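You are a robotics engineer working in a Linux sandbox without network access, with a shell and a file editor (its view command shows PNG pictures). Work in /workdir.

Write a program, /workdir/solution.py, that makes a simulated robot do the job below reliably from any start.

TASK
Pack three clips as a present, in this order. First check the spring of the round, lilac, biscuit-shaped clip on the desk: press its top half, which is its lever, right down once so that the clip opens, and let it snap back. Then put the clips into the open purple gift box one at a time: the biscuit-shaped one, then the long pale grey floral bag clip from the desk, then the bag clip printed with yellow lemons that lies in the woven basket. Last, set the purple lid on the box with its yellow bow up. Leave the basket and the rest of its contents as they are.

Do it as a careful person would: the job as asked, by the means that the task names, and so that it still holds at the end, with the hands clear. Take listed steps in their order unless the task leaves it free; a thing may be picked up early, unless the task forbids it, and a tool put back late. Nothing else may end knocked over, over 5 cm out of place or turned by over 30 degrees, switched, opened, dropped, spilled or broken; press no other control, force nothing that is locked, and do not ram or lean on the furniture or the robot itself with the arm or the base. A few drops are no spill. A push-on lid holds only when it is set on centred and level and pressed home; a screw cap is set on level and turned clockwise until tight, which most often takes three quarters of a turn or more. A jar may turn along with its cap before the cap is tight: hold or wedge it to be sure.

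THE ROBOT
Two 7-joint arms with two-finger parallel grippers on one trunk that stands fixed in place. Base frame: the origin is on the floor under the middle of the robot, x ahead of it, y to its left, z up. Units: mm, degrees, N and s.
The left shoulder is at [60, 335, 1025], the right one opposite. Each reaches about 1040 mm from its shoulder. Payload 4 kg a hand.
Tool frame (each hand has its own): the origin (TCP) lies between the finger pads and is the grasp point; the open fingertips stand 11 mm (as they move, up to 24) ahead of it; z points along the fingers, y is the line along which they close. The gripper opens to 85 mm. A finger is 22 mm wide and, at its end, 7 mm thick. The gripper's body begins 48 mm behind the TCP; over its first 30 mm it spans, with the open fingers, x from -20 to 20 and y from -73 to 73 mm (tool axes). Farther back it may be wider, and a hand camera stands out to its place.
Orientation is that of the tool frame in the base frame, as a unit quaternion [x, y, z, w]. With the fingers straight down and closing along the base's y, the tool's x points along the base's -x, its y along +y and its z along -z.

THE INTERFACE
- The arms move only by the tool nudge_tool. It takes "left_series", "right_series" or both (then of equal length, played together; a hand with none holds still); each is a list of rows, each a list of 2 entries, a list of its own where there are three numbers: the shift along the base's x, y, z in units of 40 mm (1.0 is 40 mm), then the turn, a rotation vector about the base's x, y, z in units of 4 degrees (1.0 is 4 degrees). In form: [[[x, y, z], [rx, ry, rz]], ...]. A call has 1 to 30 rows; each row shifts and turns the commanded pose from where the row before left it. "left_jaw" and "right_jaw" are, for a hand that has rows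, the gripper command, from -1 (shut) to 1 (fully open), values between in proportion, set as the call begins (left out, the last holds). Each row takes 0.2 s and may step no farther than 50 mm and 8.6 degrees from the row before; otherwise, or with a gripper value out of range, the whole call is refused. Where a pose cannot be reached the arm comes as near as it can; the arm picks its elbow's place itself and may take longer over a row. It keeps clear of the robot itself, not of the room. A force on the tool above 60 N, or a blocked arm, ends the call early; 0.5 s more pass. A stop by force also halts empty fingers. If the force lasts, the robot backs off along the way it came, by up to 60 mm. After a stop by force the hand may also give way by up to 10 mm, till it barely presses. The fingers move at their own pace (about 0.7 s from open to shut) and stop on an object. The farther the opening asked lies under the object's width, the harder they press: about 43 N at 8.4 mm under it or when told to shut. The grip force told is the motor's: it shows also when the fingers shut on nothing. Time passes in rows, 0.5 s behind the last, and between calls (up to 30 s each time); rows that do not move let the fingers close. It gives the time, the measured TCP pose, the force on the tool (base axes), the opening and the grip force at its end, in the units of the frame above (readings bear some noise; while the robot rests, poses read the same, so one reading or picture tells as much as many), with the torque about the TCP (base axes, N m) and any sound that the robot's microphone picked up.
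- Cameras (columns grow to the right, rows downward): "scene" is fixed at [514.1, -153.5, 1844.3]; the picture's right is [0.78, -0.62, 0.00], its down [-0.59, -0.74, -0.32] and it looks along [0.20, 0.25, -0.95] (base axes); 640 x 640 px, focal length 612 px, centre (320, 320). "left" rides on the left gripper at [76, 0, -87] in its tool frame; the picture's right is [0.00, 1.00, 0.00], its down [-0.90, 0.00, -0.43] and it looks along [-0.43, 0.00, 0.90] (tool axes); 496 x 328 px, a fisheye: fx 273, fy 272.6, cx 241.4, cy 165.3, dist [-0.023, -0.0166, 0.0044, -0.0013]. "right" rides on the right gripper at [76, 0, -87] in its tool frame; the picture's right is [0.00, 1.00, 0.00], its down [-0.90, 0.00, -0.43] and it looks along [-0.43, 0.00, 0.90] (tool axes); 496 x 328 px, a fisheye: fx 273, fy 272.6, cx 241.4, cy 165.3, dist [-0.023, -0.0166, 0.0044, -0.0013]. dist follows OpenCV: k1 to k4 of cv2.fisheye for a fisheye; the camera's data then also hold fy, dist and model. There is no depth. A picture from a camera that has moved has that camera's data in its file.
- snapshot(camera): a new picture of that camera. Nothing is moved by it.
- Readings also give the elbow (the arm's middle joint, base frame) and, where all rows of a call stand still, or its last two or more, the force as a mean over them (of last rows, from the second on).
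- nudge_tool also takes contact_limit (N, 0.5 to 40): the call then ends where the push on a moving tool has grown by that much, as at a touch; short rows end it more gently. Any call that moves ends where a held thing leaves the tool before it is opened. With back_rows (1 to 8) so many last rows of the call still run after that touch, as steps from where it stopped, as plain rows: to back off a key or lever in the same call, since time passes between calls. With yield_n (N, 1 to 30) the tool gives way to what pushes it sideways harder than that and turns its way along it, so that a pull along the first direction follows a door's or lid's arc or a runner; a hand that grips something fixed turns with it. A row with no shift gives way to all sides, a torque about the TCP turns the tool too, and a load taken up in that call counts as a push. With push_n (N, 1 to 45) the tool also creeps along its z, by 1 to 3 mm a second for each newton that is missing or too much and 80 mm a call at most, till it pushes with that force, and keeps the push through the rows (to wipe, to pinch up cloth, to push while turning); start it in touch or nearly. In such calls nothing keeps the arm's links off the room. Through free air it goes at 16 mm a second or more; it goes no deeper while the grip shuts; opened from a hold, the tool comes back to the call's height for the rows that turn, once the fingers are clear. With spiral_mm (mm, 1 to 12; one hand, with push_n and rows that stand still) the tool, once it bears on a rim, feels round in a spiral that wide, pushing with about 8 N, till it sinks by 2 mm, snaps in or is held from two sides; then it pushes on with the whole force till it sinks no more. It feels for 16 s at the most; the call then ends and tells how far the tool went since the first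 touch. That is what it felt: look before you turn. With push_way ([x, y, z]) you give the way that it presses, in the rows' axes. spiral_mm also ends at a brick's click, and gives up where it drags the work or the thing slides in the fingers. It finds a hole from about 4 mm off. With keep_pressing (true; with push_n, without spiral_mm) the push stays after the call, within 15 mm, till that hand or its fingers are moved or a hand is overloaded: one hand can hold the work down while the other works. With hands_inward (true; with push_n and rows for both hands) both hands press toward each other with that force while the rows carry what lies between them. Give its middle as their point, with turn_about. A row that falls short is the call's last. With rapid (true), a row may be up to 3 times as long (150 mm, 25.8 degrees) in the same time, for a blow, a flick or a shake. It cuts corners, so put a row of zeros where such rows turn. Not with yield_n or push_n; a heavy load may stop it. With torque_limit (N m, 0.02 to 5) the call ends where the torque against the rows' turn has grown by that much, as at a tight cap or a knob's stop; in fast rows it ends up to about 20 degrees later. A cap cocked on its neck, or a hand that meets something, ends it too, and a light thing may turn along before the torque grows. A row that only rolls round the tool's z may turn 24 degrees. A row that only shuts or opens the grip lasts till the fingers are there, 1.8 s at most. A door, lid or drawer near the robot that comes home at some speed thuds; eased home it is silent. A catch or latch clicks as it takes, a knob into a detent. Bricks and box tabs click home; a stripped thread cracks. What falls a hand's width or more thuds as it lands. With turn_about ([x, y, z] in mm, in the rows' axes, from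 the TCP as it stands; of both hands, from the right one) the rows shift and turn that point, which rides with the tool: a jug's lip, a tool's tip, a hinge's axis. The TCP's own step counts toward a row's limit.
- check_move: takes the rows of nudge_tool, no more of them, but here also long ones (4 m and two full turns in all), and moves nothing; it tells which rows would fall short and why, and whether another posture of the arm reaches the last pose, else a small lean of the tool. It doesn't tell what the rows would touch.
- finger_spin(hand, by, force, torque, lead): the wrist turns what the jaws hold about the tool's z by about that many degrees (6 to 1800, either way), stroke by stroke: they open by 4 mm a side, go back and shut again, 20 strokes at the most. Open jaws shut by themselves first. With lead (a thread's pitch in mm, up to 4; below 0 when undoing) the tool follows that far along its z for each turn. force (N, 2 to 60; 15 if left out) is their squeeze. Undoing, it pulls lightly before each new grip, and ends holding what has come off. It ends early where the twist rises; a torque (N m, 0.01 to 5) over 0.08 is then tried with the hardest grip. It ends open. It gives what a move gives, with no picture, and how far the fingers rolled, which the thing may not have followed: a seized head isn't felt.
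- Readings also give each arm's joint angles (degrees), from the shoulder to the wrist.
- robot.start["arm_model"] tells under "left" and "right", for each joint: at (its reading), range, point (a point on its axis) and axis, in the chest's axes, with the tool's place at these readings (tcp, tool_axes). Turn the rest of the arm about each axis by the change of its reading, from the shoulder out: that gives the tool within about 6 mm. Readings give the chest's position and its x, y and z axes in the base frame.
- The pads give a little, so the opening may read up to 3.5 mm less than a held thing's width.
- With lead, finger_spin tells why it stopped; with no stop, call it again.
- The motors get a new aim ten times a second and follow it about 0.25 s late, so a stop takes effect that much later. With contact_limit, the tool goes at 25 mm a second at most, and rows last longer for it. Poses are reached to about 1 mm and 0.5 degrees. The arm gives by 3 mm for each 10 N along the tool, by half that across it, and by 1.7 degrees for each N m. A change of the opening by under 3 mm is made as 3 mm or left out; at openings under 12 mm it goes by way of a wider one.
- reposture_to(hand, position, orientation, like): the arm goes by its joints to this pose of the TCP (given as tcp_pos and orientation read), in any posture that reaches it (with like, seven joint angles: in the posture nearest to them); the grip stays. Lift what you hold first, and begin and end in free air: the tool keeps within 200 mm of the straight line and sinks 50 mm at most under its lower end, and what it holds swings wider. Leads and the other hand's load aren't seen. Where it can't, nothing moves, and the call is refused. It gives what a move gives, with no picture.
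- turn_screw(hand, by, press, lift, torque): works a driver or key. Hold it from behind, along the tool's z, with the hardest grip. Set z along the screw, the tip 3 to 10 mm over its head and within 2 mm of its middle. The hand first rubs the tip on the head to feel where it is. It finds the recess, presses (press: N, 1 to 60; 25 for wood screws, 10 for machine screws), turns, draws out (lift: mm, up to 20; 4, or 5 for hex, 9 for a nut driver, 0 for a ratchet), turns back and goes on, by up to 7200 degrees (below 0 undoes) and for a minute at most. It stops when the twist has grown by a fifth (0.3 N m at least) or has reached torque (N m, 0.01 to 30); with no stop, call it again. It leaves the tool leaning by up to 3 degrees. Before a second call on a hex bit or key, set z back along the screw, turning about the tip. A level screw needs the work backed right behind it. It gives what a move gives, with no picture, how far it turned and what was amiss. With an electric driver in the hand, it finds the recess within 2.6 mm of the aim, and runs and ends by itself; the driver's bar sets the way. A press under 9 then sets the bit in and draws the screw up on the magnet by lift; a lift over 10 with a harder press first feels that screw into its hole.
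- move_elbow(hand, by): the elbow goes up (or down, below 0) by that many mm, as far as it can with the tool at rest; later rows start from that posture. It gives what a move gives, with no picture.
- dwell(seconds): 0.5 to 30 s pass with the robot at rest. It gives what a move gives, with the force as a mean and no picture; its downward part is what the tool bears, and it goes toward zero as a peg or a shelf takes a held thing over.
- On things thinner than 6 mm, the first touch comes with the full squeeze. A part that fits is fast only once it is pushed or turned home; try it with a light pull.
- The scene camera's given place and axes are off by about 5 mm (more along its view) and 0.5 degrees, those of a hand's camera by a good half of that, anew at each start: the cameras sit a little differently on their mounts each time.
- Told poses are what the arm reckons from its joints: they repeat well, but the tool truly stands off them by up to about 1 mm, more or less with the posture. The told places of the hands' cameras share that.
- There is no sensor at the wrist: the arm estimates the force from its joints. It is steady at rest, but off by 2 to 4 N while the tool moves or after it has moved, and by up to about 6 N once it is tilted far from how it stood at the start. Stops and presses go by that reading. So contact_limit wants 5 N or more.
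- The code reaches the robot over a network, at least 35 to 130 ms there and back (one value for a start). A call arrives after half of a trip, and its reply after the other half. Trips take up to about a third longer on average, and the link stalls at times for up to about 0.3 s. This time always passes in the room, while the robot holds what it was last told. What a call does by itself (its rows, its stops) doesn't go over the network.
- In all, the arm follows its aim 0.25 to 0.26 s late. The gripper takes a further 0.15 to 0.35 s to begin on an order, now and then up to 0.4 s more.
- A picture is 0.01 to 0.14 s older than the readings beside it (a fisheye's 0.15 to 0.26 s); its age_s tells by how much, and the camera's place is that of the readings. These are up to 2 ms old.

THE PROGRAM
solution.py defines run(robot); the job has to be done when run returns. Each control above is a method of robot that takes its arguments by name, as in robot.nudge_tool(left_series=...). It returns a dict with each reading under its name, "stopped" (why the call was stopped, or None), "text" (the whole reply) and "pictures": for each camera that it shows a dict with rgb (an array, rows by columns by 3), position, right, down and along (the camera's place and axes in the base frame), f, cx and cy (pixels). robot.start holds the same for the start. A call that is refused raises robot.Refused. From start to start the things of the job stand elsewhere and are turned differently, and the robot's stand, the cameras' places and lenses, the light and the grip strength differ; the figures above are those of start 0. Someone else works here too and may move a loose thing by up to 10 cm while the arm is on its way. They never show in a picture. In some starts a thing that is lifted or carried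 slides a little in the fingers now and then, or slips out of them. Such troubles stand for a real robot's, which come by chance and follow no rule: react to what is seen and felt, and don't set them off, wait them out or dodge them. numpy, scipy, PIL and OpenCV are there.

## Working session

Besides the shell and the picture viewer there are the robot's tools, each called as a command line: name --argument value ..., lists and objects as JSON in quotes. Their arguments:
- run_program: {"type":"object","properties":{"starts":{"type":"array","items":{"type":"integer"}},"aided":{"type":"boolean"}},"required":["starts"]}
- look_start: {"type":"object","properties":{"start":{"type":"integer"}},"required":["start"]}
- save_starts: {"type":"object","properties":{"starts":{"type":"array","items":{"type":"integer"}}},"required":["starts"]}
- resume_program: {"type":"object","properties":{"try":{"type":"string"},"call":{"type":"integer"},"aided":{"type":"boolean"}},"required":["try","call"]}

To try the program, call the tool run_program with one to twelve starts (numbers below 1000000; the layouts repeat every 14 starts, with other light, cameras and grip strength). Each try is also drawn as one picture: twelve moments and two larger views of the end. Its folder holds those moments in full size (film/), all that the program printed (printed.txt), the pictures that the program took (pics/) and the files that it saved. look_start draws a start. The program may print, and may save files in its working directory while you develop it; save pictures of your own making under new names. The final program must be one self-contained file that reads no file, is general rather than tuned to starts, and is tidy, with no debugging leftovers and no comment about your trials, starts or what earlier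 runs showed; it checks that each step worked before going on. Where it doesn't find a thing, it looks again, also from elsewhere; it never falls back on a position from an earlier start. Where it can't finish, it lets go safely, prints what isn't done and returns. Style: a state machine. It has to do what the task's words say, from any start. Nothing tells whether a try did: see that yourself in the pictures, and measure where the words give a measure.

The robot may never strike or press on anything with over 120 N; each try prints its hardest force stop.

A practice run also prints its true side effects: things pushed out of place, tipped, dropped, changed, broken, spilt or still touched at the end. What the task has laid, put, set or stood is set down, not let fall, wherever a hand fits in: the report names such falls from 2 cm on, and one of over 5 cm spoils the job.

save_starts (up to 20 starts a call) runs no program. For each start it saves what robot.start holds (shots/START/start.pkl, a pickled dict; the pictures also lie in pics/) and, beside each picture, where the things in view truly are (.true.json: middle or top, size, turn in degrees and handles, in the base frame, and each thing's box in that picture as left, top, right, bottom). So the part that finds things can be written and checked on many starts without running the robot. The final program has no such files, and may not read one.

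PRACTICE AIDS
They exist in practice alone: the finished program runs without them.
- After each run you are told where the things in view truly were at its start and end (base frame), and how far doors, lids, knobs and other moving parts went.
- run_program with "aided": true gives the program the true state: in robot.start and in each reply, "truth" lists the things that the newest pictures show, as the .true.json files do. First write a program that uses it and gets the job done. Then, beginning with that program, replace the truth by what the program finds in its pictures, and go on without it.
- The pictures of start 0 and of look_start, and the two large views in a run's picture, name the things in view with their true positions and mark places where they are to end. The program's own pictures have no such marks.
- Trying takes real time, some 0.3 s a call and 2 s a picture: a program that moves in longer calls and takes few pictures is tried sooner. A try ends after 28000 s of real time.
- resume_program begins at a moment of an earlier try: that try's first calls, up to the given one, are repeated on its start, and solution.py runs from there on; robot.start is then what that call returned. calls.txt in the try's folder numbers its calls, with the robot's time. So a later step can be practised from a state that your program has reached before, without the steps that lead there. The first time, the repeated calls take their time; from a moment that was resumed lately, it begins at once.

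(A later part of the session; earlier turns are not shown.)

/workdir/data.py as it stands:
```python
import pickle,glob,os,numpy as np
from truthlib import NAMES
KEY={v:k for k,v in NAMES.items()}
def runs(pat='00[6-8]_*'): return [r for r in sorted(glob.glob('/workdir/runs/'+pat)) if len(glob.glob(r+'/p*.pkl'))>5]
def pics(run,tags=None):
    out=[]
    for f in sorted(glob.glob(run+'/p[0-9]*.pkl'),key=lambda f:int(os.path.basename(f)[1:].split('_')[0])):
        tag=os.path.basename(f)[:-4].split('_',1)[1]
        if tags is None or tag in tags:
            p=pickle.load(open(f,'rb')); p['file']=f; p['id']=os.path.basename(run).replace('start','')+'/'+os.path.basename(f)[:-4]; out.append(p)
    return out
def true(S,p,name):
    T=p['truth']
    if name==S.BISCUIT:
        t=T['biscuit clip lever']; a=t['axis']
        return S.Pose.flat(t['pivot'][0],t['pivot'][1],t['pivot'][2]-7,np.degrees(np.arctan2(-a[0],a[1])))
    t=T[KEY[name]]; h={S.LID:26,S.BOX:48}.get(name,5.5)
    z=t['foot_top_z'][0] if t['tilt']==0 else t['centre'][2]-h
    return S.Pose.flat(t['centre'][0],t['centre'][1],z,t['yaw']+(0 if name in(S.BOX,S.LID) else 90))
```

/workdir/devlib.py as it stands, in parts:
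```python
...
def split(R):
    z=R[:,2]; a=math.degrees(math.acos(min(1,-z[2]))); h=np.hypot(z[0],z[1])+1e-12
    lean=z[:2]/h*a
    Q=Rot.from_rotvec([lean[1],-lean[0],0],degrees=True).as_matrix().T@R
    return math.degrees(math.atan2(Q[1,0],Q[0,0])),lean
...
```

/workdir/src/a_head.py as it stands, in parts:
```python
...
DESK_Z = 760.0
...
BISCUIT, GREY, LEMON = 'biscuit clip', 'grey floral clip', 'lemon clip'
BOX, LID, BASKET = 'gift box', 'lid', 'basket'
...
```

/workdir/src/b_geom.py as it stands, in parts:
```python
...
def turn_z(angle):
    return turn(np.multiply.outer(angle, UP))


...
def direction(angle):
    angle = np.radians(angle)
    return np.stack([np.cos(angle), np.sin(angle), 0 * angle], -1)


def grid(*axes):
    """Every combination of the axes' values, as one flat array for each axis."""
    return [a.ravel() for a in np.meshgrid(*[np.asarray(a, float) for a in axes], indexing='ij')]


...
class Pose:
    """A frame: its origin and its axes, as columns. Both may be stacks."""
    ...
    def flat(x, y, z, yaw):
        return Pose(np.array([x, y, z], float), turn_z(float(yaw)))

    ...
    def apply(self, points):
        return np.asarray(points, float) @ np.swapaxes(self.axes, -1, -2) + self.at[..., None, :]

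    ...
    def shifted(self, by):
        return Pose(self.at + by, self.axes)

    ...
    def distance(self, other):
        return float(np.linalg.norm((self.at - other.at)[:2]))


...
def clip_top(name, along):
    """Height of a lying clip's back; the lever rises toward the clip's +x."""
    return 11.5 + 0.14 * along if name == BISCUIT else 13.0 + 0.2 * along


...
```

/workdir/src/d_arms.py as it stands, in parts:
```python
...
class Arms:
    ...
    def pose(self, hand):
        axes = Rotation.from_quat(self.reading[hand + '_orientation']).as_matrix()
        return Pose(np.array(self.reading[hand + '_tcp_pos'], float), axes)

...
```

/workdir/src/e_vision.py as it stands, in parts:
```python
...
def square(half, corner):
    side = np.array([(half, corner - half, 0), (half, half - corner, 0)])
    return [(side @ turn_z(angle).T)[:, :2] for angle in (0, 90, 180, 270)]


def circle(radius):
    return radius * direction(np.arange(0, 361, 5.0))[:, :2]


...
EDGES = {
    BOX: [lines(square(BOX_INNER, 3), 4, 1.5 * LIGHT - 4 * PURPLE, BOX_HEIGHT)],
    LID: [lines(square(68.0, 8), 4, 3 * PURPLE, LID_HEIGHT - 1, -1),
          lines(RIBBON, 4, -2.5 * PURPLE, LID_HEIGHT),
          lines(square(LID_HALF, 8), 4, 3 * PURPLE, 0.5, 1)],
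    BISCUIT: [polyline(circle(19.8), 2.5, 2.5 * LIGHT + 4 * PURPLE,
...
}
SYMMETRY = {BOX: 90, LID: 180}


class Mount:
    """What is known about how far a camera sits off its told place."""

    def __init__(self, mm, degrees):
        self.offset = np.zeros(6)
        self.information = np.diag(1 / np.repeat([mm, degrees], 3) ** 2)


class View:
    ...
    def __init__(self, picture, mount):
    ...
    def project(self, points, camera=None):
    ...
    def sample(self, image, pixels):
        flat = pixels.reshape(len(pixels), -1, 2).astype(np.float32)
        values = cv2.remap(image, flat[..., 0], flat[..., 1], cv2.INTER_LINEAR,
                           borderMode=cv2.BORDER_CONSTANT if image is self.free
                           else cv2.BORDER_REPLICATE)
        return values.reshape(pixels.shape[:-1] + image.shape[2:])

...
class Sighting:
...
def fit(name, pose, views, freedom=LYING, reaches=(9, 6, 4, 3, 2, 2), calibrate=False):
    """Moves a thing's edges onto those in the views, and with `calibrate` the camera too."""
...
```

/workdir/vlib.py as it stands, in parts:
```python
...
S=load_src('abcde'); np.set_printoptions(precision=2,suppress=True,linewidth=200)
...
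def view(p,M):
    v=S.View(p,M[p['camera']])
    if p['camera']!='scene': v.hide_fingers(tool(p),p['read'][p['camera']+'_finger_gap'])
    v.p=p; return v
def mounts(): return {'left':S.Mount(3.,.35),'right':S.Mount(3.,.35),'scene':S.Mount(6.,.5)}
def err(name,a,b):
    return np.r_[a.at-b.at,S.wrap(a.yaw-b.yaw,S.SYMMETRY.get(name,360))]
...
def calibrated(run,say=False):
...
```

```bash
cd /workdir && sed -i 's/lines(square(BOX_INNER, 3), 4/lines(square(64.1, 3), 4/' src/e_vision.py && python3 - <<'E'
s=open('src/e_vision.py').read()
s=s.replace('''    def __init__(self, mm, degrees):
        self.offset = np.zeros(6)
        self.information = np.diag(1 / np.repeat([mm, degrees], 3) ** 2)
''','''    def __init__(self):
        self.offset = np.zeros(6)
        self.information = np.diag(1 / np.square(MOUNT_ERROR))
''')
s=s.replace("SYMMETRY = {BOX: 90, LID: 180}\n","SYMMETRY = {BOX: 90, LID: 180}\nMAP_CELL = {BOX: 3.0, LID: 3.0, BASKET: 6.0, BISCUIT: 1.5, GREY: 1.5, LEMON: 1.5}\nMOUNT_ERROR = (2.0, 2.0, 3.5, 0.2, 0.2, 0.25)\n")
s+='''

def edge_map(view, edge, xs, ys, floor):
    """An edge's cue as a field of saturating gradients, seen from straight above."""
    plane = np.stack(np.broadcast_arrays(xs, ys[:, None], floor + edge.points[:, 2].mean()), -1)
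    pixels = view.project(plane)
    rgb = cv2.GaussianBlur(view.sample(view.rgb, pixels), (0, 0), 1.0)
    level = cv2.GaussianBlur(rgb, (0, 0), 2.0)
    field = np.stack([(np.gradient(rgb, axis=axis) / level) @ (-3 * edge.cue) for axis in (1, 0)], -1)
    size = np.linalg.norm(field, axis=-1, keepdims=True)
    return (field * view.sample(view.free, pixels)[..., None] / (size + 0.5)).astype(np.float32)


def search(name, view, area, floor=DESK_Z, count=5):
    """The level poses within an area at which a thing's edges match best."""
    cell, edges = MAP_CELL[name], [edge for edge in EDGES[name] if edge.facing <= 0]
    radius = max(np.linalg.norm(edge.points[:, :2], axis=1).max() for edge in edges)
    rim = math.ceil(radius / cell) + 1
    xs, ys = (np.arange(low - rim * cell, high + (rim + 1) * cell, cell) for low, high in area)
    field = np.dstack([edge_map(view, edge, xs, ys, floor) for edge in edges])
    yaws = [0] if name in (BISCUIT, BASKET) else np.arange(0, SYMMETRY.get(name, 360), 360 / rim / 2)
    best = np.full((len(ys) - 2 * rim, len(xs) - 2 * rim), -1, np.float32)
    best_yaw = np.zeros_like(best)
    for yaw in yaws:
        axes, kernel = turn_z(float(yaw)), np.zeros((2 * rim + 1,) * 2 + (len(edges), 2), np.float32)
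        for index, edge in enumerate(edges):
            x, y, _ = np.round(edge.points @ axes.T / cell).astype(int).T + rim
            np.add.at(kernel, (y, x, index), (edge.normals @ axes.T)[:, :2])
        kernel = kernel.reshape(2 * rim + 1, 2 * rim + 1, -1) / sum(len(e.points) for e in edges)
        match = cv2.matchTemplate(field, kernel, cv2.TM_CCORR)
        best_yaw[match > best] = yaw
        best = np.maximum(best, match)
    found = []
    for _ in range(count):
        _, score, _, (x, y) = cv2.minMaxLoc(best)
        if score < 0.1:
            break
        found.append(Sighting(Pose.flat(xs[x + rim], ys[y + rim], floor, best_yaw[y, x]), score, 1))
        cv2.circle(best, (x, y), rim // 2, -1, -1)
    return found
'''
open('src/e_vision.py','w').write(s)
s=open('vlib.py').read()
s=s.replace("S.Mount(3.,.35)","S.Mount()").replace("S.Mount(6.,.5)","S.Mount()")
open('vlib.py','w').write(s)
E
cat > t_scene.py <<'E'
from vlib import *
import time,sys
def scenes():
    for r in runs():
        yield pics(r,('scene',))[0]
for name in [getattr(S,a) for a in sys.argv[1:]]:
    print(name)
    for p in scenes():
        v=view(p,mounts()); t0=time.time()
        t=true(S,p,S.LEMON).shifted([125,-48,-9]) if name==S.BASKET else true(S,p,name)
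        C=S.search(name,v,S.DESK_AREA,769 if name==S.LEMON else 760); t1=time.time()-t0
        F=[S.fit(name,c.pose,[v],reaches=(3,2,2)) for c in C]
        print(p['id'][:8].ljust(8),'%.1fs'%t1,' '.join(('*' if c.pose.distance(t)<30 else ' ')+'%.2f/%.2f'%(c.score,f.score) for c,f in zip(C,F)),*[err(name,f.pose,t)[[0,1,3]].round() for f in F if f.pose.distance(t)<30][:1],*[f.pose.at[:2].round() for f in F if f.pose.distance(t)>30][:1])
E
python3 t_scene.py BOX LID BISCUIT GREY BASKET
```

```text
gift box
006_0/p0 0.2s *0.68/0.82  0.44/0.51  0.37/0.44  0.36/0.44  0.34/0.45 [-2. 13.  1.] [1045. -144.]
007_1/p0 0.2s *0.50/0.66  0.41/0.34  0.33/0.40  0.31/0.36  0.30/0.43 [-2.  2. -1.] [ 970. -162.]
007_11/p 0.2s *0.61/0.67  0.34/0.32  0.29/0.35  0.29/0.31  0.28/0.26 [ -9. -15.  -1.] [898. 249.]
007_8/p0 0.2s  0.40/0.46 *0.36/0.54  0.35/0.43  0.34/0.43  0.34/0.39 [-12.   6.  -0.] [ 994. -515.]
008_10/p 0.2s  0.39/0.35  0.38/0.47  0.35/0.41  0.34/0.43 *0.34/0.48 [ 5. -3.  1.] [1058. -508.]
008_12/p 0.2s *0.48/0.62  0.36/0.76  0.36/0.46  0.35/0.42  0.33/0.60 [5. 1. 0.] [874. 555.]
008_13/p 0.1s *0.44/0.64  0.37/0.41  0.37/0.62  0.36/0.54  0.33/0.40 [ 9. -2. -0.] [869. 188.]
008_2/p0 0.2s *0.56/0.71  0.44/0.43  0.37/0.41  0.36/0.45  0.32/0.36 [-0.  5.  0.] [1060. -164.]
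008_28/p 0.2s *0.70/0.79  0.40/0.40  0.37/0.39  0.36/0.41  0.36/0.44 [ 4. -3.  0.] [1045. -171.]
008_29/p 0.2s  0.37/0.41 *0.36/0.59  0.35/0.44  0.32/0.36  0.31/0.39 [-2. -1. -1.] [876. 153.]
008_3/p0 0.2s *0.45/0.60  0.32/0.34  0.32/0.32  0.31/0.39  0.29/0.33 [ -2. -12.   0.] [880.  45.]
008_4/p0 0.2s *0.46/0.62  0.41/0.44  0.34/0.43  0.32/0.36  0.32/0.68 [-5. -1. -0.] [838. 502.]
008_5/p0 0.1s *0.51/0.72  0.40/0.44  0.38/0.44  0.37/0.44  0.35/0.38 [ 6.  7. -0.] [1016. -223.]
008_6/p0 0.2s *0.48/0.64  0.35/0.39  0.35/0.43  0.34/0.36  0.33/0.80 [-2.  8.  0.] [ 488. -242.]
008_7/p0 0.2s *0.43/0.63  0.35/0.34  0.34/0.38  0.33/0.35  0.33/0.38 [ 9.  7. -0.] [808. 286.]
008_9/p0 0.2s *0.42/0.65  0.36/0.38  0.35/0.38  0.34/0.38  0.33/0.55 [ 3. -1.  1.] [1027. -263.]
lid
006_0/p0 0.6s *0.56/0.66  0.30/0.32  0.29/0.25  0.28/0.29  0.27/0.32 [ 1. 14. -0.] [ 592. -314.]
007_1/p0 0.6s *0.37/0.57  0.26/0.20  0.23/0.28  0.23/0.23  0.22/0.19 [-3. -2. -0.] [ 491. -314.]
007_11/p 0.5s *0.49/0.60  0.29/0.28  0.25/0.33  0.25/0.17  0.24/0.19 [-12. -21.  -0.] [ 732. -324.]
007_8/p0 0.6s *0.46/0.62  0.31/0.30  0.28/0.30  0.27/0.29  0.27/0.29 [-9.  4. -0.] [1012. -420.]
008_10/p 0.5s *0.49/0.69  0.31/0.30  0.31/0.45  0.29/0.35  0.28/0.32 [ 2. -3. -0.] [ 586. -527.]
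008_12/p 0.5s *0.53/0.61  0.29/0.29  0.29/0.25  0.28/0.36  0.26/0.31 [6. 2. 1.] [ 794. -348.]
008_13/p 0.6s *0.50/0.77  0.30/0.20  0.29/0.28  0.28/0.32  0.27/0.31 [10. -3. -1.] [ 447. -327.]
008_2/p0 0.6s *0.50/0.71  0.31/0.32  0.30/0.33  0.29/0.26  0.28/0.20 [-2.  4.  0.] [ 800. -371.]
008_28/p 0.5s *0.56/0.58  0.31/0.32  0.29/0.26  0.29/0.32  0.26/0.25 [ 6. -3. -1.] [ 597. -330.]
008_29/p 0.6s *0.47/0.60  0.29/0.30  0.27/0.34  0.27/0.27  0.26/0.28 [-4. -3. -1.] [ 545. -223.]
008_3/p0 0.5s *0.48/0.61  0.28/0.32  0.27/0.25  0.27/0.30  0.26/0.30 [ -4. -13.   0.] [ 465. -368.]
008_4/p0 0.6s *0.35/0.53  0.25/0.23  0.23/0.23  0.23/0.26  0.22/0.17 [-6. -2.  0.] [879. 202.]
008_5/p0 0.5s *0.55/0.52  0.31/0.28  0.30/0.28  0.29/0.29  0.28/0.28 [ 7.  9. -0.] [ 858. -271.]
008_6/p0 0.6s *0.45/0.51  0.25/0.21  0.25/0.33  0.25/0.21  0.24/0.22 [-4.  8. -0.] [ 629. -547.]
008_7/p0 0.6s *0.53/0.65  0.30/0.27  0.28/0.24  0.27/0.30  0.26/0.29 [10.  9. -0.] [ 576. -214.]
008_9/p0 0.6s *0.44/0.67  0.29/0.26  0.27/0.17  0.27/0.27  0.25/0.31 [ 7. -1.  1.] [ 678. -553.]
biscuit clip
006_0/p0 0.1s *0.77/0.92  0.66/0.79  0.59/0.73  0.55/0.66  0.53/0.70 [ -1.  14. 156.] [1001.   15.]
007_1/p0 0.1s *0.76/0.87  0.69/0.75  0.58/0.74  0.55/0.75  0.54/0.61 [ -2.   2. -39.] [930. 335.]
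007_11/p 0.1s *0.73/0.81  0.70/0.77  0.68/0.77  0.54/0.68  0.53/0.60 [-10. -16. 166.] [943. -71.]
007_8/p0 0.1s  0.74/0.97 *0.70/0.86  0.54/0.75  0.54/0.76  0.54/0.83 [-15.   9.  99.] [940. -42.]
008_10/p 0.1s *0.71/0.92  0.70/0.96  0.61/0.86  0.57/0.77  0.53/0.75 [  4.  -0. -13.] [1008.  -52.]
008_12/p 0.1s *0.75/0.90  0.64/0.83  0.63/0.79  0.55/0.77  0.55/0.64 [  4.   3. 142.] [1004.  -47.]
008_13/p 0.1s *0.76/0.88  0.65/0.74  0.60/0.71  0.58/0.77  0.57/0.68 [ 10.  -2. 104.] [ 911. -104.]
008_2/p0 0.1s *0.75/0.90  0.67/0.86  0.66/0.81  0.56/0.67  0.55/0.71 [  -0.    5. -177.] [1001.    3.]
008_28/p 0.1s *0.74/0.87  0.70/0.81  0.54/0.67  0.52/0.73  0.49/0.51 [  6.   0. 156.] [1012.   -3.]
008_29/p 0.1s *0.74/0.84  0.68/0.78  0.67/0.72  0.57/0.67  0.54/0.62 [ -1.  -0. -39.] [902.  -4.]
008_3/p0 0.1s *0.69/0.70  0.62/0.61  0.62/0.67  0.61/0.75  0.56/0.66 [  -5.  -12. -118.] [ 895. -113.]
008_4/p0 0.1s *0.73/0.80  0.67/0.78  0.61/0.75  0.56/0.79  0.56/0.66 [ -7.  -1. -45.] [944. -51.]
008_5/p0 0.1s *0.77/0.89  0.70/0.73  0.62/0.74  0.56/0.68  0.55/0.63 [ 4. 11. 47.] [959. -40.]
008_6/p0 0.1s *0.73/0.85  0.63/0.84  0.63/0.86  0.60/0.79  0.56/0.70 [ -2.  10. -39.] [896. 305.]
008_7/p0 0.1s *0.74/0.82  0.66/0.70  0.59/0.80  0.56/0.61  0.55/0.65 [   9.    5. -103.] [932. 336.]
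008_9/p0 0.1s *0.72/0.81  0.68/0.81  0.62/0.85  0.60/0.79  0.53/0.69 [ -0.   0. 131.] [977. 237.]
grey floral clip
006_0/p0 3.6s *0.77/0.87  0.58/0.69  0.56/0.67  0.56/0.67  0.55/0.67 [-0. 14.  0.] [1007.  297.]
007_1/p0 3.5s *0.73/0.92  0.63/0.79  0.53/0.64  0.52/0.60  0.51/0.60 [ 1. -1. -0.] [781. 339.]
007_11/p 3.6s *0.69/0.94  0.61/0.77  0.56/0.64  0.54/0.61  0.54/0.58 [-10. -19.  -1.] [823. 267.]
007_8/p0 3.6s *0.77/0.94  0.60/0.85  0.55/0.75  0.55/0.76  0.54/0.70 [-11.   6.   0.] [817. 301.]
008_10/p 3.6s *0.78/0.95  0.58/0.82  0.54/0.75  0.54/0.77  0.53/0.74 [ 5. -2.  0.] [888. 287.]
008_12/p 3.4s *0.77/0.95  0.61/0.84  0.58/0.70  0.55/0.71  0.54/0.68 [5. 3. 0.] [883. 288.]
008_13/p 3.4s *0.82/0.94  0.62/0.83  0.57/0.67  0.56/0.64  0.55/0.68 [ 9. -2. -0.] [791. 234.]
008_2/p0 3.6s *0.76/0.96  0.60/0.79  0.57/0.66  0.54/0.67  0.51/0.64 [-1.  4.  0.] [882. 339.]
008_28/p 3.4s *0.73/0.88  0.56/0.65  0.54/0.64  0.53/0.68  0.52/0.64 [ 9. -4.  0.] [930. 352.]
008_29/p 3.4s *0.79/0.94  0.57/0.69  0.57/0.77  0.55/0.67  0.52/0.62 [-1. -4. -1.] [909. 279.]
008_3/p0 3.3s *0.77/0.91  0.69/0.85  0.56/0.64  0.56/0.63  0.54/0.56 [ -5. -13.   0.] [775. 222.]
008_4/p0 3.4s *0.74/0.91  0.66/0.88  0.56/0.66  0.55/0.70  0.55/0.66 [-6. -1. -0.] [823. 287.]
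008_5/p0 3.5s *0.78/0.93  0.59/0.68  0.58/0.69  0.54/0.77  0.54/0.66 [6. 9. 0.] [965. 243.]
008_6/p0 3.4s *0.75/0.91  0.67/0.86  0.56/0.68  0.54/0.72  0.54/0.65 [-3.  8. -1.] [879. 296.]
008_7/p0 3.4s *0.79/0.92  0.65/0.85  0.59/0.67  0.54/0.66  0.54/0.67 [ 7.  7. -0.] [786. 341.]
008_9/p0 3.3s *0.77/0.94  0.66/0.85  0.59/0.68  0.55/0.67  0.54/0.68 [5. 2. 2.] [828. 240.]
basket
006_0/p0 0.0s *0.38/0.29  0.18/0.19  0.18/0.10  0.17/0.20  0.16/0.18 [-12.  25. -21.] [855. 612.]
007_1/p0 0.0s *0.30/0.28  0.19/0.11  0.17/0.11  0.16/0.09  0.16/0.14 [ -1.  14. -26.] [ 430. -228.]
007_11/p 0.0s  0.30/0.25  0.14/0.11  0.14/0.10  0.13/0.12  0.13/0.08 [952. 228.]
007_8/p0 0.0s *0.45/0.43  0.18/0.12  0.18/0.15  0.17/0.22  0.16/0.14 [-17.  23. -19.] [ 890. -260.]
008_10/p 0.0s *0.36/0.37  0.19/0.15  0.17/0.12  0.16/0.22  0.15/0.16 [  7.  13. -19.] [403. 266.]
008_12/p 0.0s *0.38/0.37  0.16/0.11  0.15/0.22  0.15/0.08  0.14/0.13 [  5.  18. -19.] [416. 282.]
008_13/p 0.0s *0.36/0.37  0.17/0.13  0.16/0.21  0.15/0.12  0.15/0.16 [ 11.  11. -18.] [417. 281.]
008_2/p0 0.0s *0.34/0.28  0.20/0.14  0.16/0.20  0.15/0.23  0.15/0.11 [  0.  12. -15.] [404. 329.]
008_28/p 0.0s *0.41/0.26  0.23/0.09  0.16/0.14  0.15/0.14  0.15/0.16 [  1.  -2. -22.] [386. 145.]
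008_29/p 0.0s *0.34/0.38  0.20/0.10  0.19/0.14  0.17/0.31  0.16/0.10 [  5.  11. -23.] [ 403. -266.]
008_3/p0 0.0s *0.36/0.32  0.14/0.12  0.14/0.12  0.13/0.11  0.13/0.17 [ -2.   2. -33.] [428. -43.]
008_4/p0 0.0s *0.48/0.42  0.18/0.11  0.15/0.15  0.14/0.10  0.13/0.09 [ -7.  13. -23.] [415. 186.]
008_5/p0 0.0s *0.40/0.38  0.17/0.09  0.15/0.12  0.14/0.09  0.14/0.14 [  1.  21. -21.] [398. 234.]
008_6/p0 0.0s *0.49/0.32  0.16/0.15  0.15/0.12  0.15/0.21  0.13/0.08 [ -6.  22. -23.] [1014. -238.]
008_7/p0 0.0s *0.42/0.29  0.18/0.10  0.14/0.10  0.13/0.29  0.12/0.13 [ 10.  19. -15.] [454. 318.]
008_9/p0 0.0s *0.33/0.33  0.17/0.14  0.17/0.13  0.16/0.10  0.15/0.14 [ -3.  19. -31.] [ 477. -638.]
```

```bash
cd /workdir && cat > t_col.py <<'E'
from vlib import *
def col(v,P):
    px=v.project(P)[None]; k=v.sample(v.free,px)[0]>0
    return np.log(v.sample(v.rgb,px)[0][k])
def st(c): 
    if len(c)<5: return [np.nan]*6
    y=(c[:,0]+c[:,1])/2-c[:,2]
    return [np.median(c@S.LIGHT),np.median(c@S.PURPLE),np.median(c@S.COOL),np.std(c@S.LIGHT),np.std(y),np.percentile(y,90)-np.percentile(y,20)]
x,y=S.grid(np.arange(-33,4,1.5),np.arange(-10,11,1.5)); body=np.c_[x,y,S.clip_top(S.GREY,x)]
x,y=S.grid(np.arange(-12,13,2),np.arange(-12,13,2)); disc=np.c_[x,y,0*x+11]
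x,y=S.grid(np.arange(-60,61,6),np.arange(-60,61,6)); k=abs(x)>14; top=np.c_[x,y,0*x+30][k&(abs(y)>20)]; fl=np.c_[x,y,0*x+96]
ring=np.vstack([r*S.direction(np.arange(0,360,5.)) for r in(52,56)])
R={}
for r in runs()[1:]:
    M=calibrated(r); first=True
    for p in pics(r,('scene','box','biscuit','biscuithover','biscuitnear','grey','greyhover','greynear','lemon','lemonhover','lemonnear','lid','biscuitpacked','greypacked','lemonpacked','greyheld','lemonheld')):
        v=view(p,M); tag=p['tag']
        if tag=='scene' and not first: continue
        first=False
        for name,P in((S.BISCUIT,disc),(S.GREY,body),(S.LEMON,body),(S.LID,top),(S.BOX,fl)):
            if tag!='scene' and not tag.startswith({S.BOX:'box'}.get(name,name.split()[0])): continue
            t=true(S,p,name)
            if tag=='scene': t=S.fit(name,S.search(name,v,[(t.at[0]-25,t.at[0]+25),(t.at[1]-25,t.at[1]+25)],t.at[2],1)[0].pose,[v],reaches=(3,2,2)).pose
            R.setdefault((name,tag),[]).append(st(col(v,t.apply(P))))
            if name==S.GREY and tag in('scene','grey'): R.setdefault(('desk',tag),[]).append(st(col(v,t.apply(ring))))
print('light purple cool sdlight sdyellow yellowspan')
for k in sorted(R):
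    A=np.array(R[k]); print(str(k).ljust(38),'  '.join('%5.2f..%5.2f'%(a,b) for a,b in zip(np.nanmin(A,0),np.nanmax(A,0))))
E
python3 t_col.py
```

```text
light purple cool sdlight sdyellow yellowspan
('biscuit clip', 'biscuit')             4.31.. 5.38   0.02.. 0.09  -0.24..-0.05   0.03.. 0.15   0.01.. 0.02   0.01.. 0.04
('biscuit clip', 'biscuithover')        4.63.. 5.35   0.03.. 0.09  -0.17..-0.04   0.02.. 0.13   0.00.. 0.03   0.01.. 0.07
('biscuit clip', 'biscuitnear')         4.16.. 5.31   0.01.. 0.09  -0.26..-0.04   0.04.. 0.19   0.01.. 0.05   0.02.. 0.12
('biscuit clip', 'biscuitpacked')       4.44.. 5.42   0.02.. 0.09  -0.14..-0.03   0.05.. 0.15   0.00.. 0.01   0.01.. 0.03
('biscuit clip', 'scene')               4.68.. 5.16   0.04.. 0.10  -0.14.. 0.01   0.03.. 0.06   0.00.. 0.01   0.01.. 0.03
('desk', 'grey')                        3.98.. 4.89  -0.06.. 0.01  -0.23..-0.04   0.27.. 0.55   0.04.. 0.09   0.09.. 0.16
('desk', 'scene')                       4.03.. 4.97  -0.07..-0.00  -0.24..-0.01   0.07.. 0.69   0.01.. 0.06   0.02.. 0.14
('gift box', 'box')                     3.99.. 5.16  -0.15..-0.03  -0.29..-0.05   0.29.. 0.51   0.04.. 0.10   0.09.. 0.18
('gift box', 'scene')                   4.27.. 4.87  -0.08..-0.03  -0.17..-0.03   0.33.. 0.51   0.03.. 0.05   0.06.. 0.11
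('grey floral clip', 'grey')            4.54.. 5.49  -0.05.. 0.03  -0.13.. 0.02   0.05.. 0.33   0.01.. 0.05   0.03.. 0.14
('grey floral clip', 'greyheld')        3.92.. 5.58  -0.07.. 0.01  -0.19.. 0.03   0.05.. 0.77   0.02.. 0.13   0.03.. 0.31
('grey floral clip', 'greyhover')       4.64.. 5.58  -0.04.. 0.02  -0.13.. 0.03   0.00.. 0.15   0.00.. 0.04   0.00.. 0.08
('grey floral clip', 'greynear')        4.13.. 5.58  -0.06.. 0.01  -0.20.. 0.03   0.13.. 0.56   0.02.. 0.10   0.02.. 0.23
('grey floral clip', 'greypacked')      4.32.. 5.55  -0.04.. 0.00  -0.15.. 0.01   0.09.. 0.42   0.01.. 0.04   0.03.. 0.08
('grey floral clip', 'scene')           4.78.. 5.54  -0.03.. 0.03  -0.03.. 0.05   0.01.. 0.14   0.00.. 0.04   0.01.. 0.07
('lemon clip', 'lemon')                 3.76.. 4.83  -0.13..-0.07  -0.27..-0.13   0.16.. 0.28   0.19.. 0.27   0.45.. 0.70
('lemon clip', 'lemonheld')             4.80.. 5.24  -0.08..-0.03  -0.06.. 0.00   0.20.. 0.46   0.24.. 0.33   0.56.. 0.81
('lemon clip', 'lemonhover')            4.05.. 4.61  -0.13..-0.08  -0.21..-0.12   0.17.. 0.22   0.14.. 0.24   0.35.. 0.60
('lemon clip', 'lemonnear')             3.61.. 4.39  -0.11..-0.07  -0.22..-0.10   0.20.. 0.27   0.18.. 0.33   0.35.. 0.84
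('lemon clip', 'lemonpacked')           3.18.. 4.83  -0.15..-0.09  -0.22..-0.10   0.18.. 0.38   0.16.. 0.30   0.36.. 0.75
('lemon clip', 'scene')                 4.27.. 4.88  -0.20..-0.10  -0.28.. 0.18   0.12.. 0.29   0.07.. 0.18   0.15.. 0.42
('lid', 'lid')                          4.40.. 5.52   0.16.. 0.48  -0.20..-0.05   0.12.. 0.46   0.06.. 0.16   0.13.. 0.40
('lid', 'scene')                        4.47.. 5.34   0.20.. 0.54  -0.17.. 0.02   0.03.. 0.28   0.02.. 0.07   0.05.. 0.16
```

```bash
cd /workdir && ls -la . src runs | head -100 && cat src/a_head.py src/b_geom.py
```

```text
.:
total 172
drwxr-xr-x  8 agent agent  4096 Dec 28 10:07 .
drwxr-xr-x 22 root  root   4096 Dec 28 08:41 ..
-rw-r--r--  1 agent agent  9584 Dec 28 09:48 aid_job.py
-rw-r--r--  1 agent agent  9544 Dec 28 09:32 aid_table.py
-rw-r--r--  1 agent agent  1779 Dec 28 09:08 cam.py
-rw-r--r--  1 agent agent  1051 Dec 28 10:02 data.py
-rw-r--r--  1 agent agent  4453 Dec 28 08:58 devlib.py
-rw-r--r--  1 agent agent  1328 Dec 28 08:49 e1.py
-rw-r--r--  1 agent agent  1495 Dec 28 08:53 e2.py
-rw-r--r--  1 agent agent  1492 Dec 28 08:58 e3.py
-rw-r--r--  1 agent agent   797 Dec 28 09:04 e4.py
-rwxr-xr-x  1 agent agent    43 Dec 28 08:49 mk.sh
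-rw-r--r--  1 agent agent   886 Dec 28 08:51 mont.py
drwxr-xr-x  2 agent agent  4096 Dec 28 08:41 pics
drwxr-xr-x 23 agent agent  4096 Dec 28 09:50 runs
drwxr-xr-x 22 agent agent  4096 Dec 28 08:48 shots
-rw-r--r--  1 agent agent   593 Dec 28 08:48 show_truth.py
-rw-r--r--  1 agent agent 45904 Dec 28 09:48 solution.py
drwxr-xr-x  2 agent agent  4096 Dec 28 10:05 src
drwxr-xr-x  3 agent agent  4096 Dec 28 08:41 start0
-rw-r--r--  1 agent agent  1927 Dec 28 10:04 t_bundle.py
-rw-r--r--  1 agent agent  1853 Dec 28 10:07 t_col.py
-rw-r--r--  1 agent agent  1832 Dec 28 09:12 t_plan.py
-rw-r--r--  1 agent agent   767 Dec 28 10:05 t_scene.py
drwxr-xr-x  2 agent agent  4096 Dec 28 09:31 tmp
-rw-r--r--  1 agent agent  1127 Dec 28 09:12 truthlib.py
-rw-r--r--  1 agent agent  2004 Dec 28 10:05 vlib.py

runs:
total 92
drwxr-xr-x 23 agent agent 4096 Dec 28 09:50 .
drwxr-xr-x  8 agent agent 4096 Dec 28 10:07 ..
drwxr-xr-x  4 agent agent 4096 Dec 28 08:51 002_start0
drwxr-xr-x  4 agent agent 4096 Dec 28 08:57 003_start0
drwxr-xr-x  4 agent agent 4096 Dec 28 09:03 004_start0
drwxr-xr-x  4 agent agent 4096 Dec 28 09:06 005_start0
drwxr-xr-x  4 agent agent 4096 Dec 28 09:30 006_start0
drwxr-xr-x  4 agent agent 4096 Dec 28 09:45 007_start1
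drwxr-xr-x  4 agent agent 4096 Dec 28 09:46 007_start11
drwxr-xr-x  4 agent agent 4096 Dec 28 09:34 007_start6
drwxr-xr-x  4 agent agent 4096 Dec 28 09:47 007_start8
drwxr-xr-x  4 agent agent 4096 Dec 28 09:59 008_start10
drwxr-xr-x  4 agent agent 4096 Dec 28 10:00 008_start12
drwxr-xr-x  4 agent agent 4096 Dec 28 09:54 008_start13
drwxr-xr-x  4 agent agent 4096 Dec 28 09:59 008_start2
drwxr-xr-x  4 agent agent 4096 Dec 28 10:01 008_start28
drwxr-xr-x  4 agent agent 4096 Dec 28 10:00 008_start29
drwxr-xr-x  4 agent agent 4096 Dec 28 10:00 008_start3
drwxr-xr-x  4 agent agent 4096 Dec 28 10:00 008_start4
drwxr-xr-x  4 agent agent 4096 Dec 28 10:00 008_start5
drwxr-xr-x  4 agent agent 4096 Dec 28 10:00 008_start6
drwxr-xr-x  4 agent agent 4096 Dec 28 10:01 008_start7
drwxr-xr-x  4 agent agent 4096 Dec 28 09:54 008_start9

src:
total 60
drwxr-xr-x 2 agent agent  4096 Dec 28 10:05 .
drwxr-xr-x 8 agent agent  4096 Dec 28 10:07 ..
-rw-r--r-- 1 agent agent  1978 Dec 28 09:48 a_head.py
-rw-r--r-- 1 agent agent  8264 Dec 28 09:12 b_geom.py
-rw-r--r-- 1 agent agent 10011 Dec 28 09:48 c_plan.py
-rw-r--r-- 1 agent agent  6523 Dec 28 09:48 d_arms.py
-rw-r--r-- 1 agent agent 12651 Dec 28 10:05 e_vision.py
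"""Pack three clips as a present.

A state machine presses the biscuit clip's lever once, lays the three clips in the gift box and
sets the lid on. The scene camera finds things roughly; the hand cameras, calibrated on the way,
measure them before every grasp, in the hand, and after every step.

Units are mm, degrees and N; places are in the base frame unless a name says otherwise.
"""
import itertools
import math
from dataclasses import dataclass, replace

import cv2
import numpy as np
from scipy.spatial.transform import Rotation

# The room and the things of the job.
DESK_Z = 760.0
DESK_AREA = ((380.0, 1080.0), (-720.0, 620.0))
TRAVEL_Z, CLEAR_Z = DESK_Z + 155, DESK_Z + 115
BOX_HALF, BOX_INNER, BOX_HEIGHT, BOX_FLOOR = 65.0, 63.0, 96.5, 4.0
LID_HALF, LID_HEIGHT, RIBBON_HALF = 69.0, 30.0, 9.0
BOW_TOP, BOW_SKEW, KNOT_WIDTH = 52.0, 5.0, 17.0
BISCUIT_RADIUS, BISCUIT_PIVOT, LEVER_TILT = 20.5, 7.0, 8.0
BASKET_RADIUS, BASKET_RIM, BASKET_FLOOR = 208.0, 72.0, 9.0
# Half of a bag clip's outline, as (along, across) from the jaw end to the ring end.
CLIP_SIDE = np.array([(-37.5, 0), (-37.2, 7), (-36, 11.5), (-33, 13.3), (-27, 13.5), (-18, 13),
                      (-9, 12.7), (-1, 13.6), (7, 15.5), (14, 16.8), (21, 17), (27, 15.4),
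                      (32, 12), (35.7, 7), (37.5, 0)])
BISCUIT, GREY, LEMON = 'biscuit clip', 'grey floral clip', 'lemon clip'
BOX, LID, BASKET = 'gift box', 'lid', 'basket'
CLIPS = (BISCUIT, GREY, LEMON)

# The robot.
HANDS = ('left', 'right')
SHOULDER = {'left': np.array([60.0, 335, 1025]), 'right': np.array([60.0, -335, 1025])}
UPPER_ARM, FOREARM, HAND_LENGTH, WRIST_REACH = 420.8, 314.4, 309.5, 728.0
PARKED_JOINTS = [-14.0, 8.0, 0.0, 102.0, 0.0, 71.0, 14.0]
FULL_GAP, FINGER_THICK, FINGER_HALF = 85.0, 7.5, 11.0
CAMERA_AT = np.array([76.0, 0.0, -87.0])
CAMERA_AXES = np.array([[0, -0.9026, -0.4305], [1, 0, 0], [0, -0.4305, 0.9026]])
ROW_MM, ROW_DEGREES, ROWS_PER_CALL, TOUCH = 45.0, 8.0, 30, 8.0
UP = np.array([0.0, 0.0, 1.0])


# ---------------------------------------------------------------- geometry

def turn(vector):
    """Rotation matrices of rotation vectors given in degrees."""
    vector = np.asarray(vector, float)
    matrices = Rotation.from_rotvec(vector.reshape(-1, 3), degrees=True).as_matrix()
    return matrices.reshape(vector.shape + (3,))


def turn_z(angle):
    return turn(np.multiply.outer(angle, UP))


def rotation_vector(matrix):
    return Rotation.from_matrix(matrix).as_rotvec(degrees=True)


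def wrap(angle, period=360.0):
    return (angle + period / 2) % period - period / 2


def bearing(vector):
    return np.degrees(np.arctan2(vector[..., 1], vector[..., 0]))


def direction(angle):
    angle = np.radians(angle)
    return np.stack([np.cos(angle), np.sin(angle), 0 * angle], -1)


def grid(*axes):
    """Every combination of the axes' values, as one flat array for each axis."""
    return [a.ravel() for a in np.meshgrid(*[np.asarray(a, float) for a in axes], indexing='ij')]


@dataclass(frozen=True, eq=False)
class Pose:
    """A frame: its origin and its axes, as columns. Both may be stacks."""
    at: np.ndarray
    axes: np.ndarray

    @staticmethod
    def flat(x, y, z, yaw):
        return Pose(np.array([x, y, z], float), turn_z(float(yaw)))

    @property
    def yaw(self):
        return float(bearing(self.axes[:, 0]))

    @property
    def tilt(self):
        return math.degrees(math.acos(min(1.0, self.axes[2, 2])))

    def __matmul__(self, other):
        return Pose(self.at + (self.axes @ other.at[..., None])[..., 0], self.axes @ other.axes)

    def __getitem__(self, index):
        return Pose(self.at[index], self.axes[index])

    def inverse(self):
        back = np.swapaxes(self.axes, -1, -2)
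        return Pose(-(back @ self.at[..., None])[..., 0], back)

    def apply(self, points):
        return np.asarray(points, float) @ np.swapaxes(self.axes, -1, -2) + self.at[..., None, :]

    def local(self, points):
        return (np.asarray(points, float) - self.at) @ self.axes

    def shifted(self, by):
        return Pose(self.at + by, self.axes)

    def at_height(self, z):
        return self.shifted(UP * (z - self.at[2]))

    def nudged(self, step):
        """Moved by step[:3] and turned by step[3:], both along its own axes."""
        return self @ Pose(np.asarray(step[:3], float), turn(step[3:]))

    def distance(self, other):
        return float(np.linalg.norm((self.at - other.at)[:2]))


def tool_axes(heading, pitch=0.0, roll=0.0):
    """Fingers down with the camera on the side of `heading`; pitch swings the tips that way."""
    heading, pitch, roll = np.broadcast_arrays(heading, pitch, roll)
    return (turn_z(heading) @ turn(np.multiply.outer(roll, [1, 0, 0]))
            @ turn(np.multiply.outer(pitch, [0, -1, 0])) @ np.diag([1.0, -1.0, -1.0]))


def split_lean(axes):
    """A tool orientation as its heading and the rotation vector that leans it off the vertical."""
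    axis = np.cross(-UP, axes[..., 2])
    size = np.linalg.norm(axis, axis=-1, keepdims=True)
    lean = axis / (size + 1e-12) * np.degrees(np.arctan2(size, -axes[..., 2, 2:]))
    return bearing((turn(-lean) @ axes)[..., 0]), lean


def wrist_offset(hand, tool):
    return tool.at - HAND_LENGTH * tool.axes[..., 2] - SHOULDER[hand]


def in_reach(hand, tool):
    """Whether the arm, elbow up, takes these poses clear of its limits and of a straight wrist."""
    wrist = wrist_offset(hand, tool)
    span = np.linalg.norm(wrist, axis=-1, keepdims=True)
    out = wrist / span
    up = UP - out[..., 2:] * out
    up /= np.linalg.norm(up, axis=-1, keepdims=True)
    along = (UPPER_ARM ** 2 + span ** 2 - FOREARM ** 2) / (2 * span)
    elbow = along * out + np.sqrt(np.maximum(UPPER_ARM ** 2 - along ** 2, 0)) * up
    forearm = ((wrist - elbow)[..., None, :] @ tool.axes)[..., 0, :] / FOREARM
    bend = np.degrees(np.arccos(np.clip(forearm[..., 2], -1, 1)))
    outward = (tool.axes[..., 2] * np.cross(np.cross(UP, out), wrist - elbow)).sum(-1) > 0
    swing = wrap(split_lean(tool.axes)[0] - bearing(wrist))
    return ((span[..., 0] <= WRIST_REACH) & (span[..., 0] > 330) & outward & (bend > 24)
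            & (bend < 108) & (np.abs(bearing(forearm)) < 150) & (np.abs(swing) < 150))


def lean_into_reach(hand, tool):
    """The same pose, leaned outward as far as the arm's length demands."""
    axis = np.cross(direction(bearing(tool.at - SHOULDER[hand])), UP)
    leaned = Pose(tool.at, turn(np.outer(np.arange(0, 60, 0.25), axis)) @ tool.axes)
    span = np.linalg.norm(wrist_offset(hand, leaned), axis=-1)
    return Pose(tool.at, leaned.axes[np.argmin(np.maximum(span, WRIST_REACH + 0.5))])


def fingertip(gap):
    """How far the fingertips stand ahead of the TCP at an opening."""
    return math.sqrt(57.5 ** 2 - (37 - (FULL_GAP - gap) / 2) ** 2) - 33


def gripper_hull(gap):
    """Points on the outside of the hand, in the tool frame; the first eight are the tips."""
    half, tip = gap / 2, fingertip(gap)
    outer = half + FINGER_THICK
    knuckle = np.array([14, half + 30, tip - 46])
    crank = np.array([14, 63 + gap * 0.1, -66 - gap * 0.3])
    quarter = [(FINGER_HALF, half, tip), (FINGER_HALF, outer, tip), (FINGER_HALF, outer, tip - 16),
               (FINGER_HALF, outer + 3, tip - 32), (14, half + 23, tip - 39),
               (20, half + 13, tip - 42), *np.linspace(knuckle, crank, 6), (20, 40, -60),
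               (20, 40, -85)]
    points = [(a * x, b * y, z) for x, y, z in quarter for a in (1, -1) for b in (1, -1)]
    for side in (1, -1):
        points += [(x, 17 * side, z) for x, z in ((-55, -85), (-55, -103), (-55, -121))]
        points += [(x, 14 * side, z) for x, z in ((66, -94), (88, -84), (101, -107))]
        points += [(x, 46 * side, -141) for x in (45, 83)]
    for z, radius in ((-105, 39), (-130, 40), (-160, 42), (-200, 44)):
        points += list(radius * direction(np.arange(0, 360, 45.0)) + z * UP)
    return np.array(points, float)


def clip_half_width(along):
    return np.interp(along, CLIP_SIDE[:, 0], CLIP_SIDE[:, 1], left=-99, right=-99)


def clip_top(name, along):
    """Height of a lying clip's back; the lever rises toward the clip's +x."""
    return 11.5 + 0.14 * along if name == BISCUIT else 13.0 + 0.2 * along


def clip_underside(name):
    if name == BISCUIT:
        return np.vstack([BISCUIT_RADIUS * direction(np.arange(0, 360, 30.0)), np.zeros(3)])
    side = CLIP_SIDE[[2, 5, 7, 9, 11, 13]]
    flat = np.vstack([side, side * [1, -1], side[[0, 1, 2, 5]] * [1, 0]])
    return np.c_[flat, np.zeros(len(flat))]


def height_over(name, pose, points, margin):
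    """Height of a lying clip's back under the points, or -inf where they pass beside it."""
    local = pose.local(points)
    if name == BISCUIT:
        over = np.hypot(local[..., 0], local[..., 1]) < BISCUIT_RADIUS + margin
    else:
        along = local[..., 0] * 37 / (37.5 + margin)
        over = np.abs(local[..., 1]) < clip_half_width(along) + margin
    return np.where(over, pose.at[2] + clip_top(name, local[..., 0]), -np.inf)


def above_and_beside(beside, above):
    """Distance to an upright obstacle from the distances to its side and to its top."""
    return np.where((beside > 0) & (above > 0), np.hypot(beside, above), np.maximum(beside, above))


def clearance(points, name, pose):
    """Distance from the points to a thing that stands on the desk; below 0 inside it."""
    local = pose.local(points)
    x, y, z = local[..., 0], local[..., 1], local[..., 2]
    if name == BASKET:
        wall = np.abs(np.hypot(x, y) - (BASKET_RADIUS - 13)) - 13
        return above_and_beside(wall, z - BASKET_RIM)
    if name == BISCUIT:
        return above_and_beside(np.hypot(x, y) - BISCUIT_RADIUS, z - 15)
    half_x, half_y, top = {BOX: (BOX_HALF, BOX_HALF, BOX_HEIGHT),
                           LID: (LID_HALF, LID_HALF, BOW_TOP)}.get(name, (37.5, 17, 21))
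    return above_and_beside(above_and_beside(np.abs(x) - half_x, np.abs(y) - half_y), z - top)


def least_clearance(points, things):
    """For each set of points, the least distance to any of the things."""
    room = np.full(points.shape[:-2], 99.0)
    for name, pose in things.items():
        room = np.minimum(room, clearance(points, name, pose).min(-1))
    return room
```

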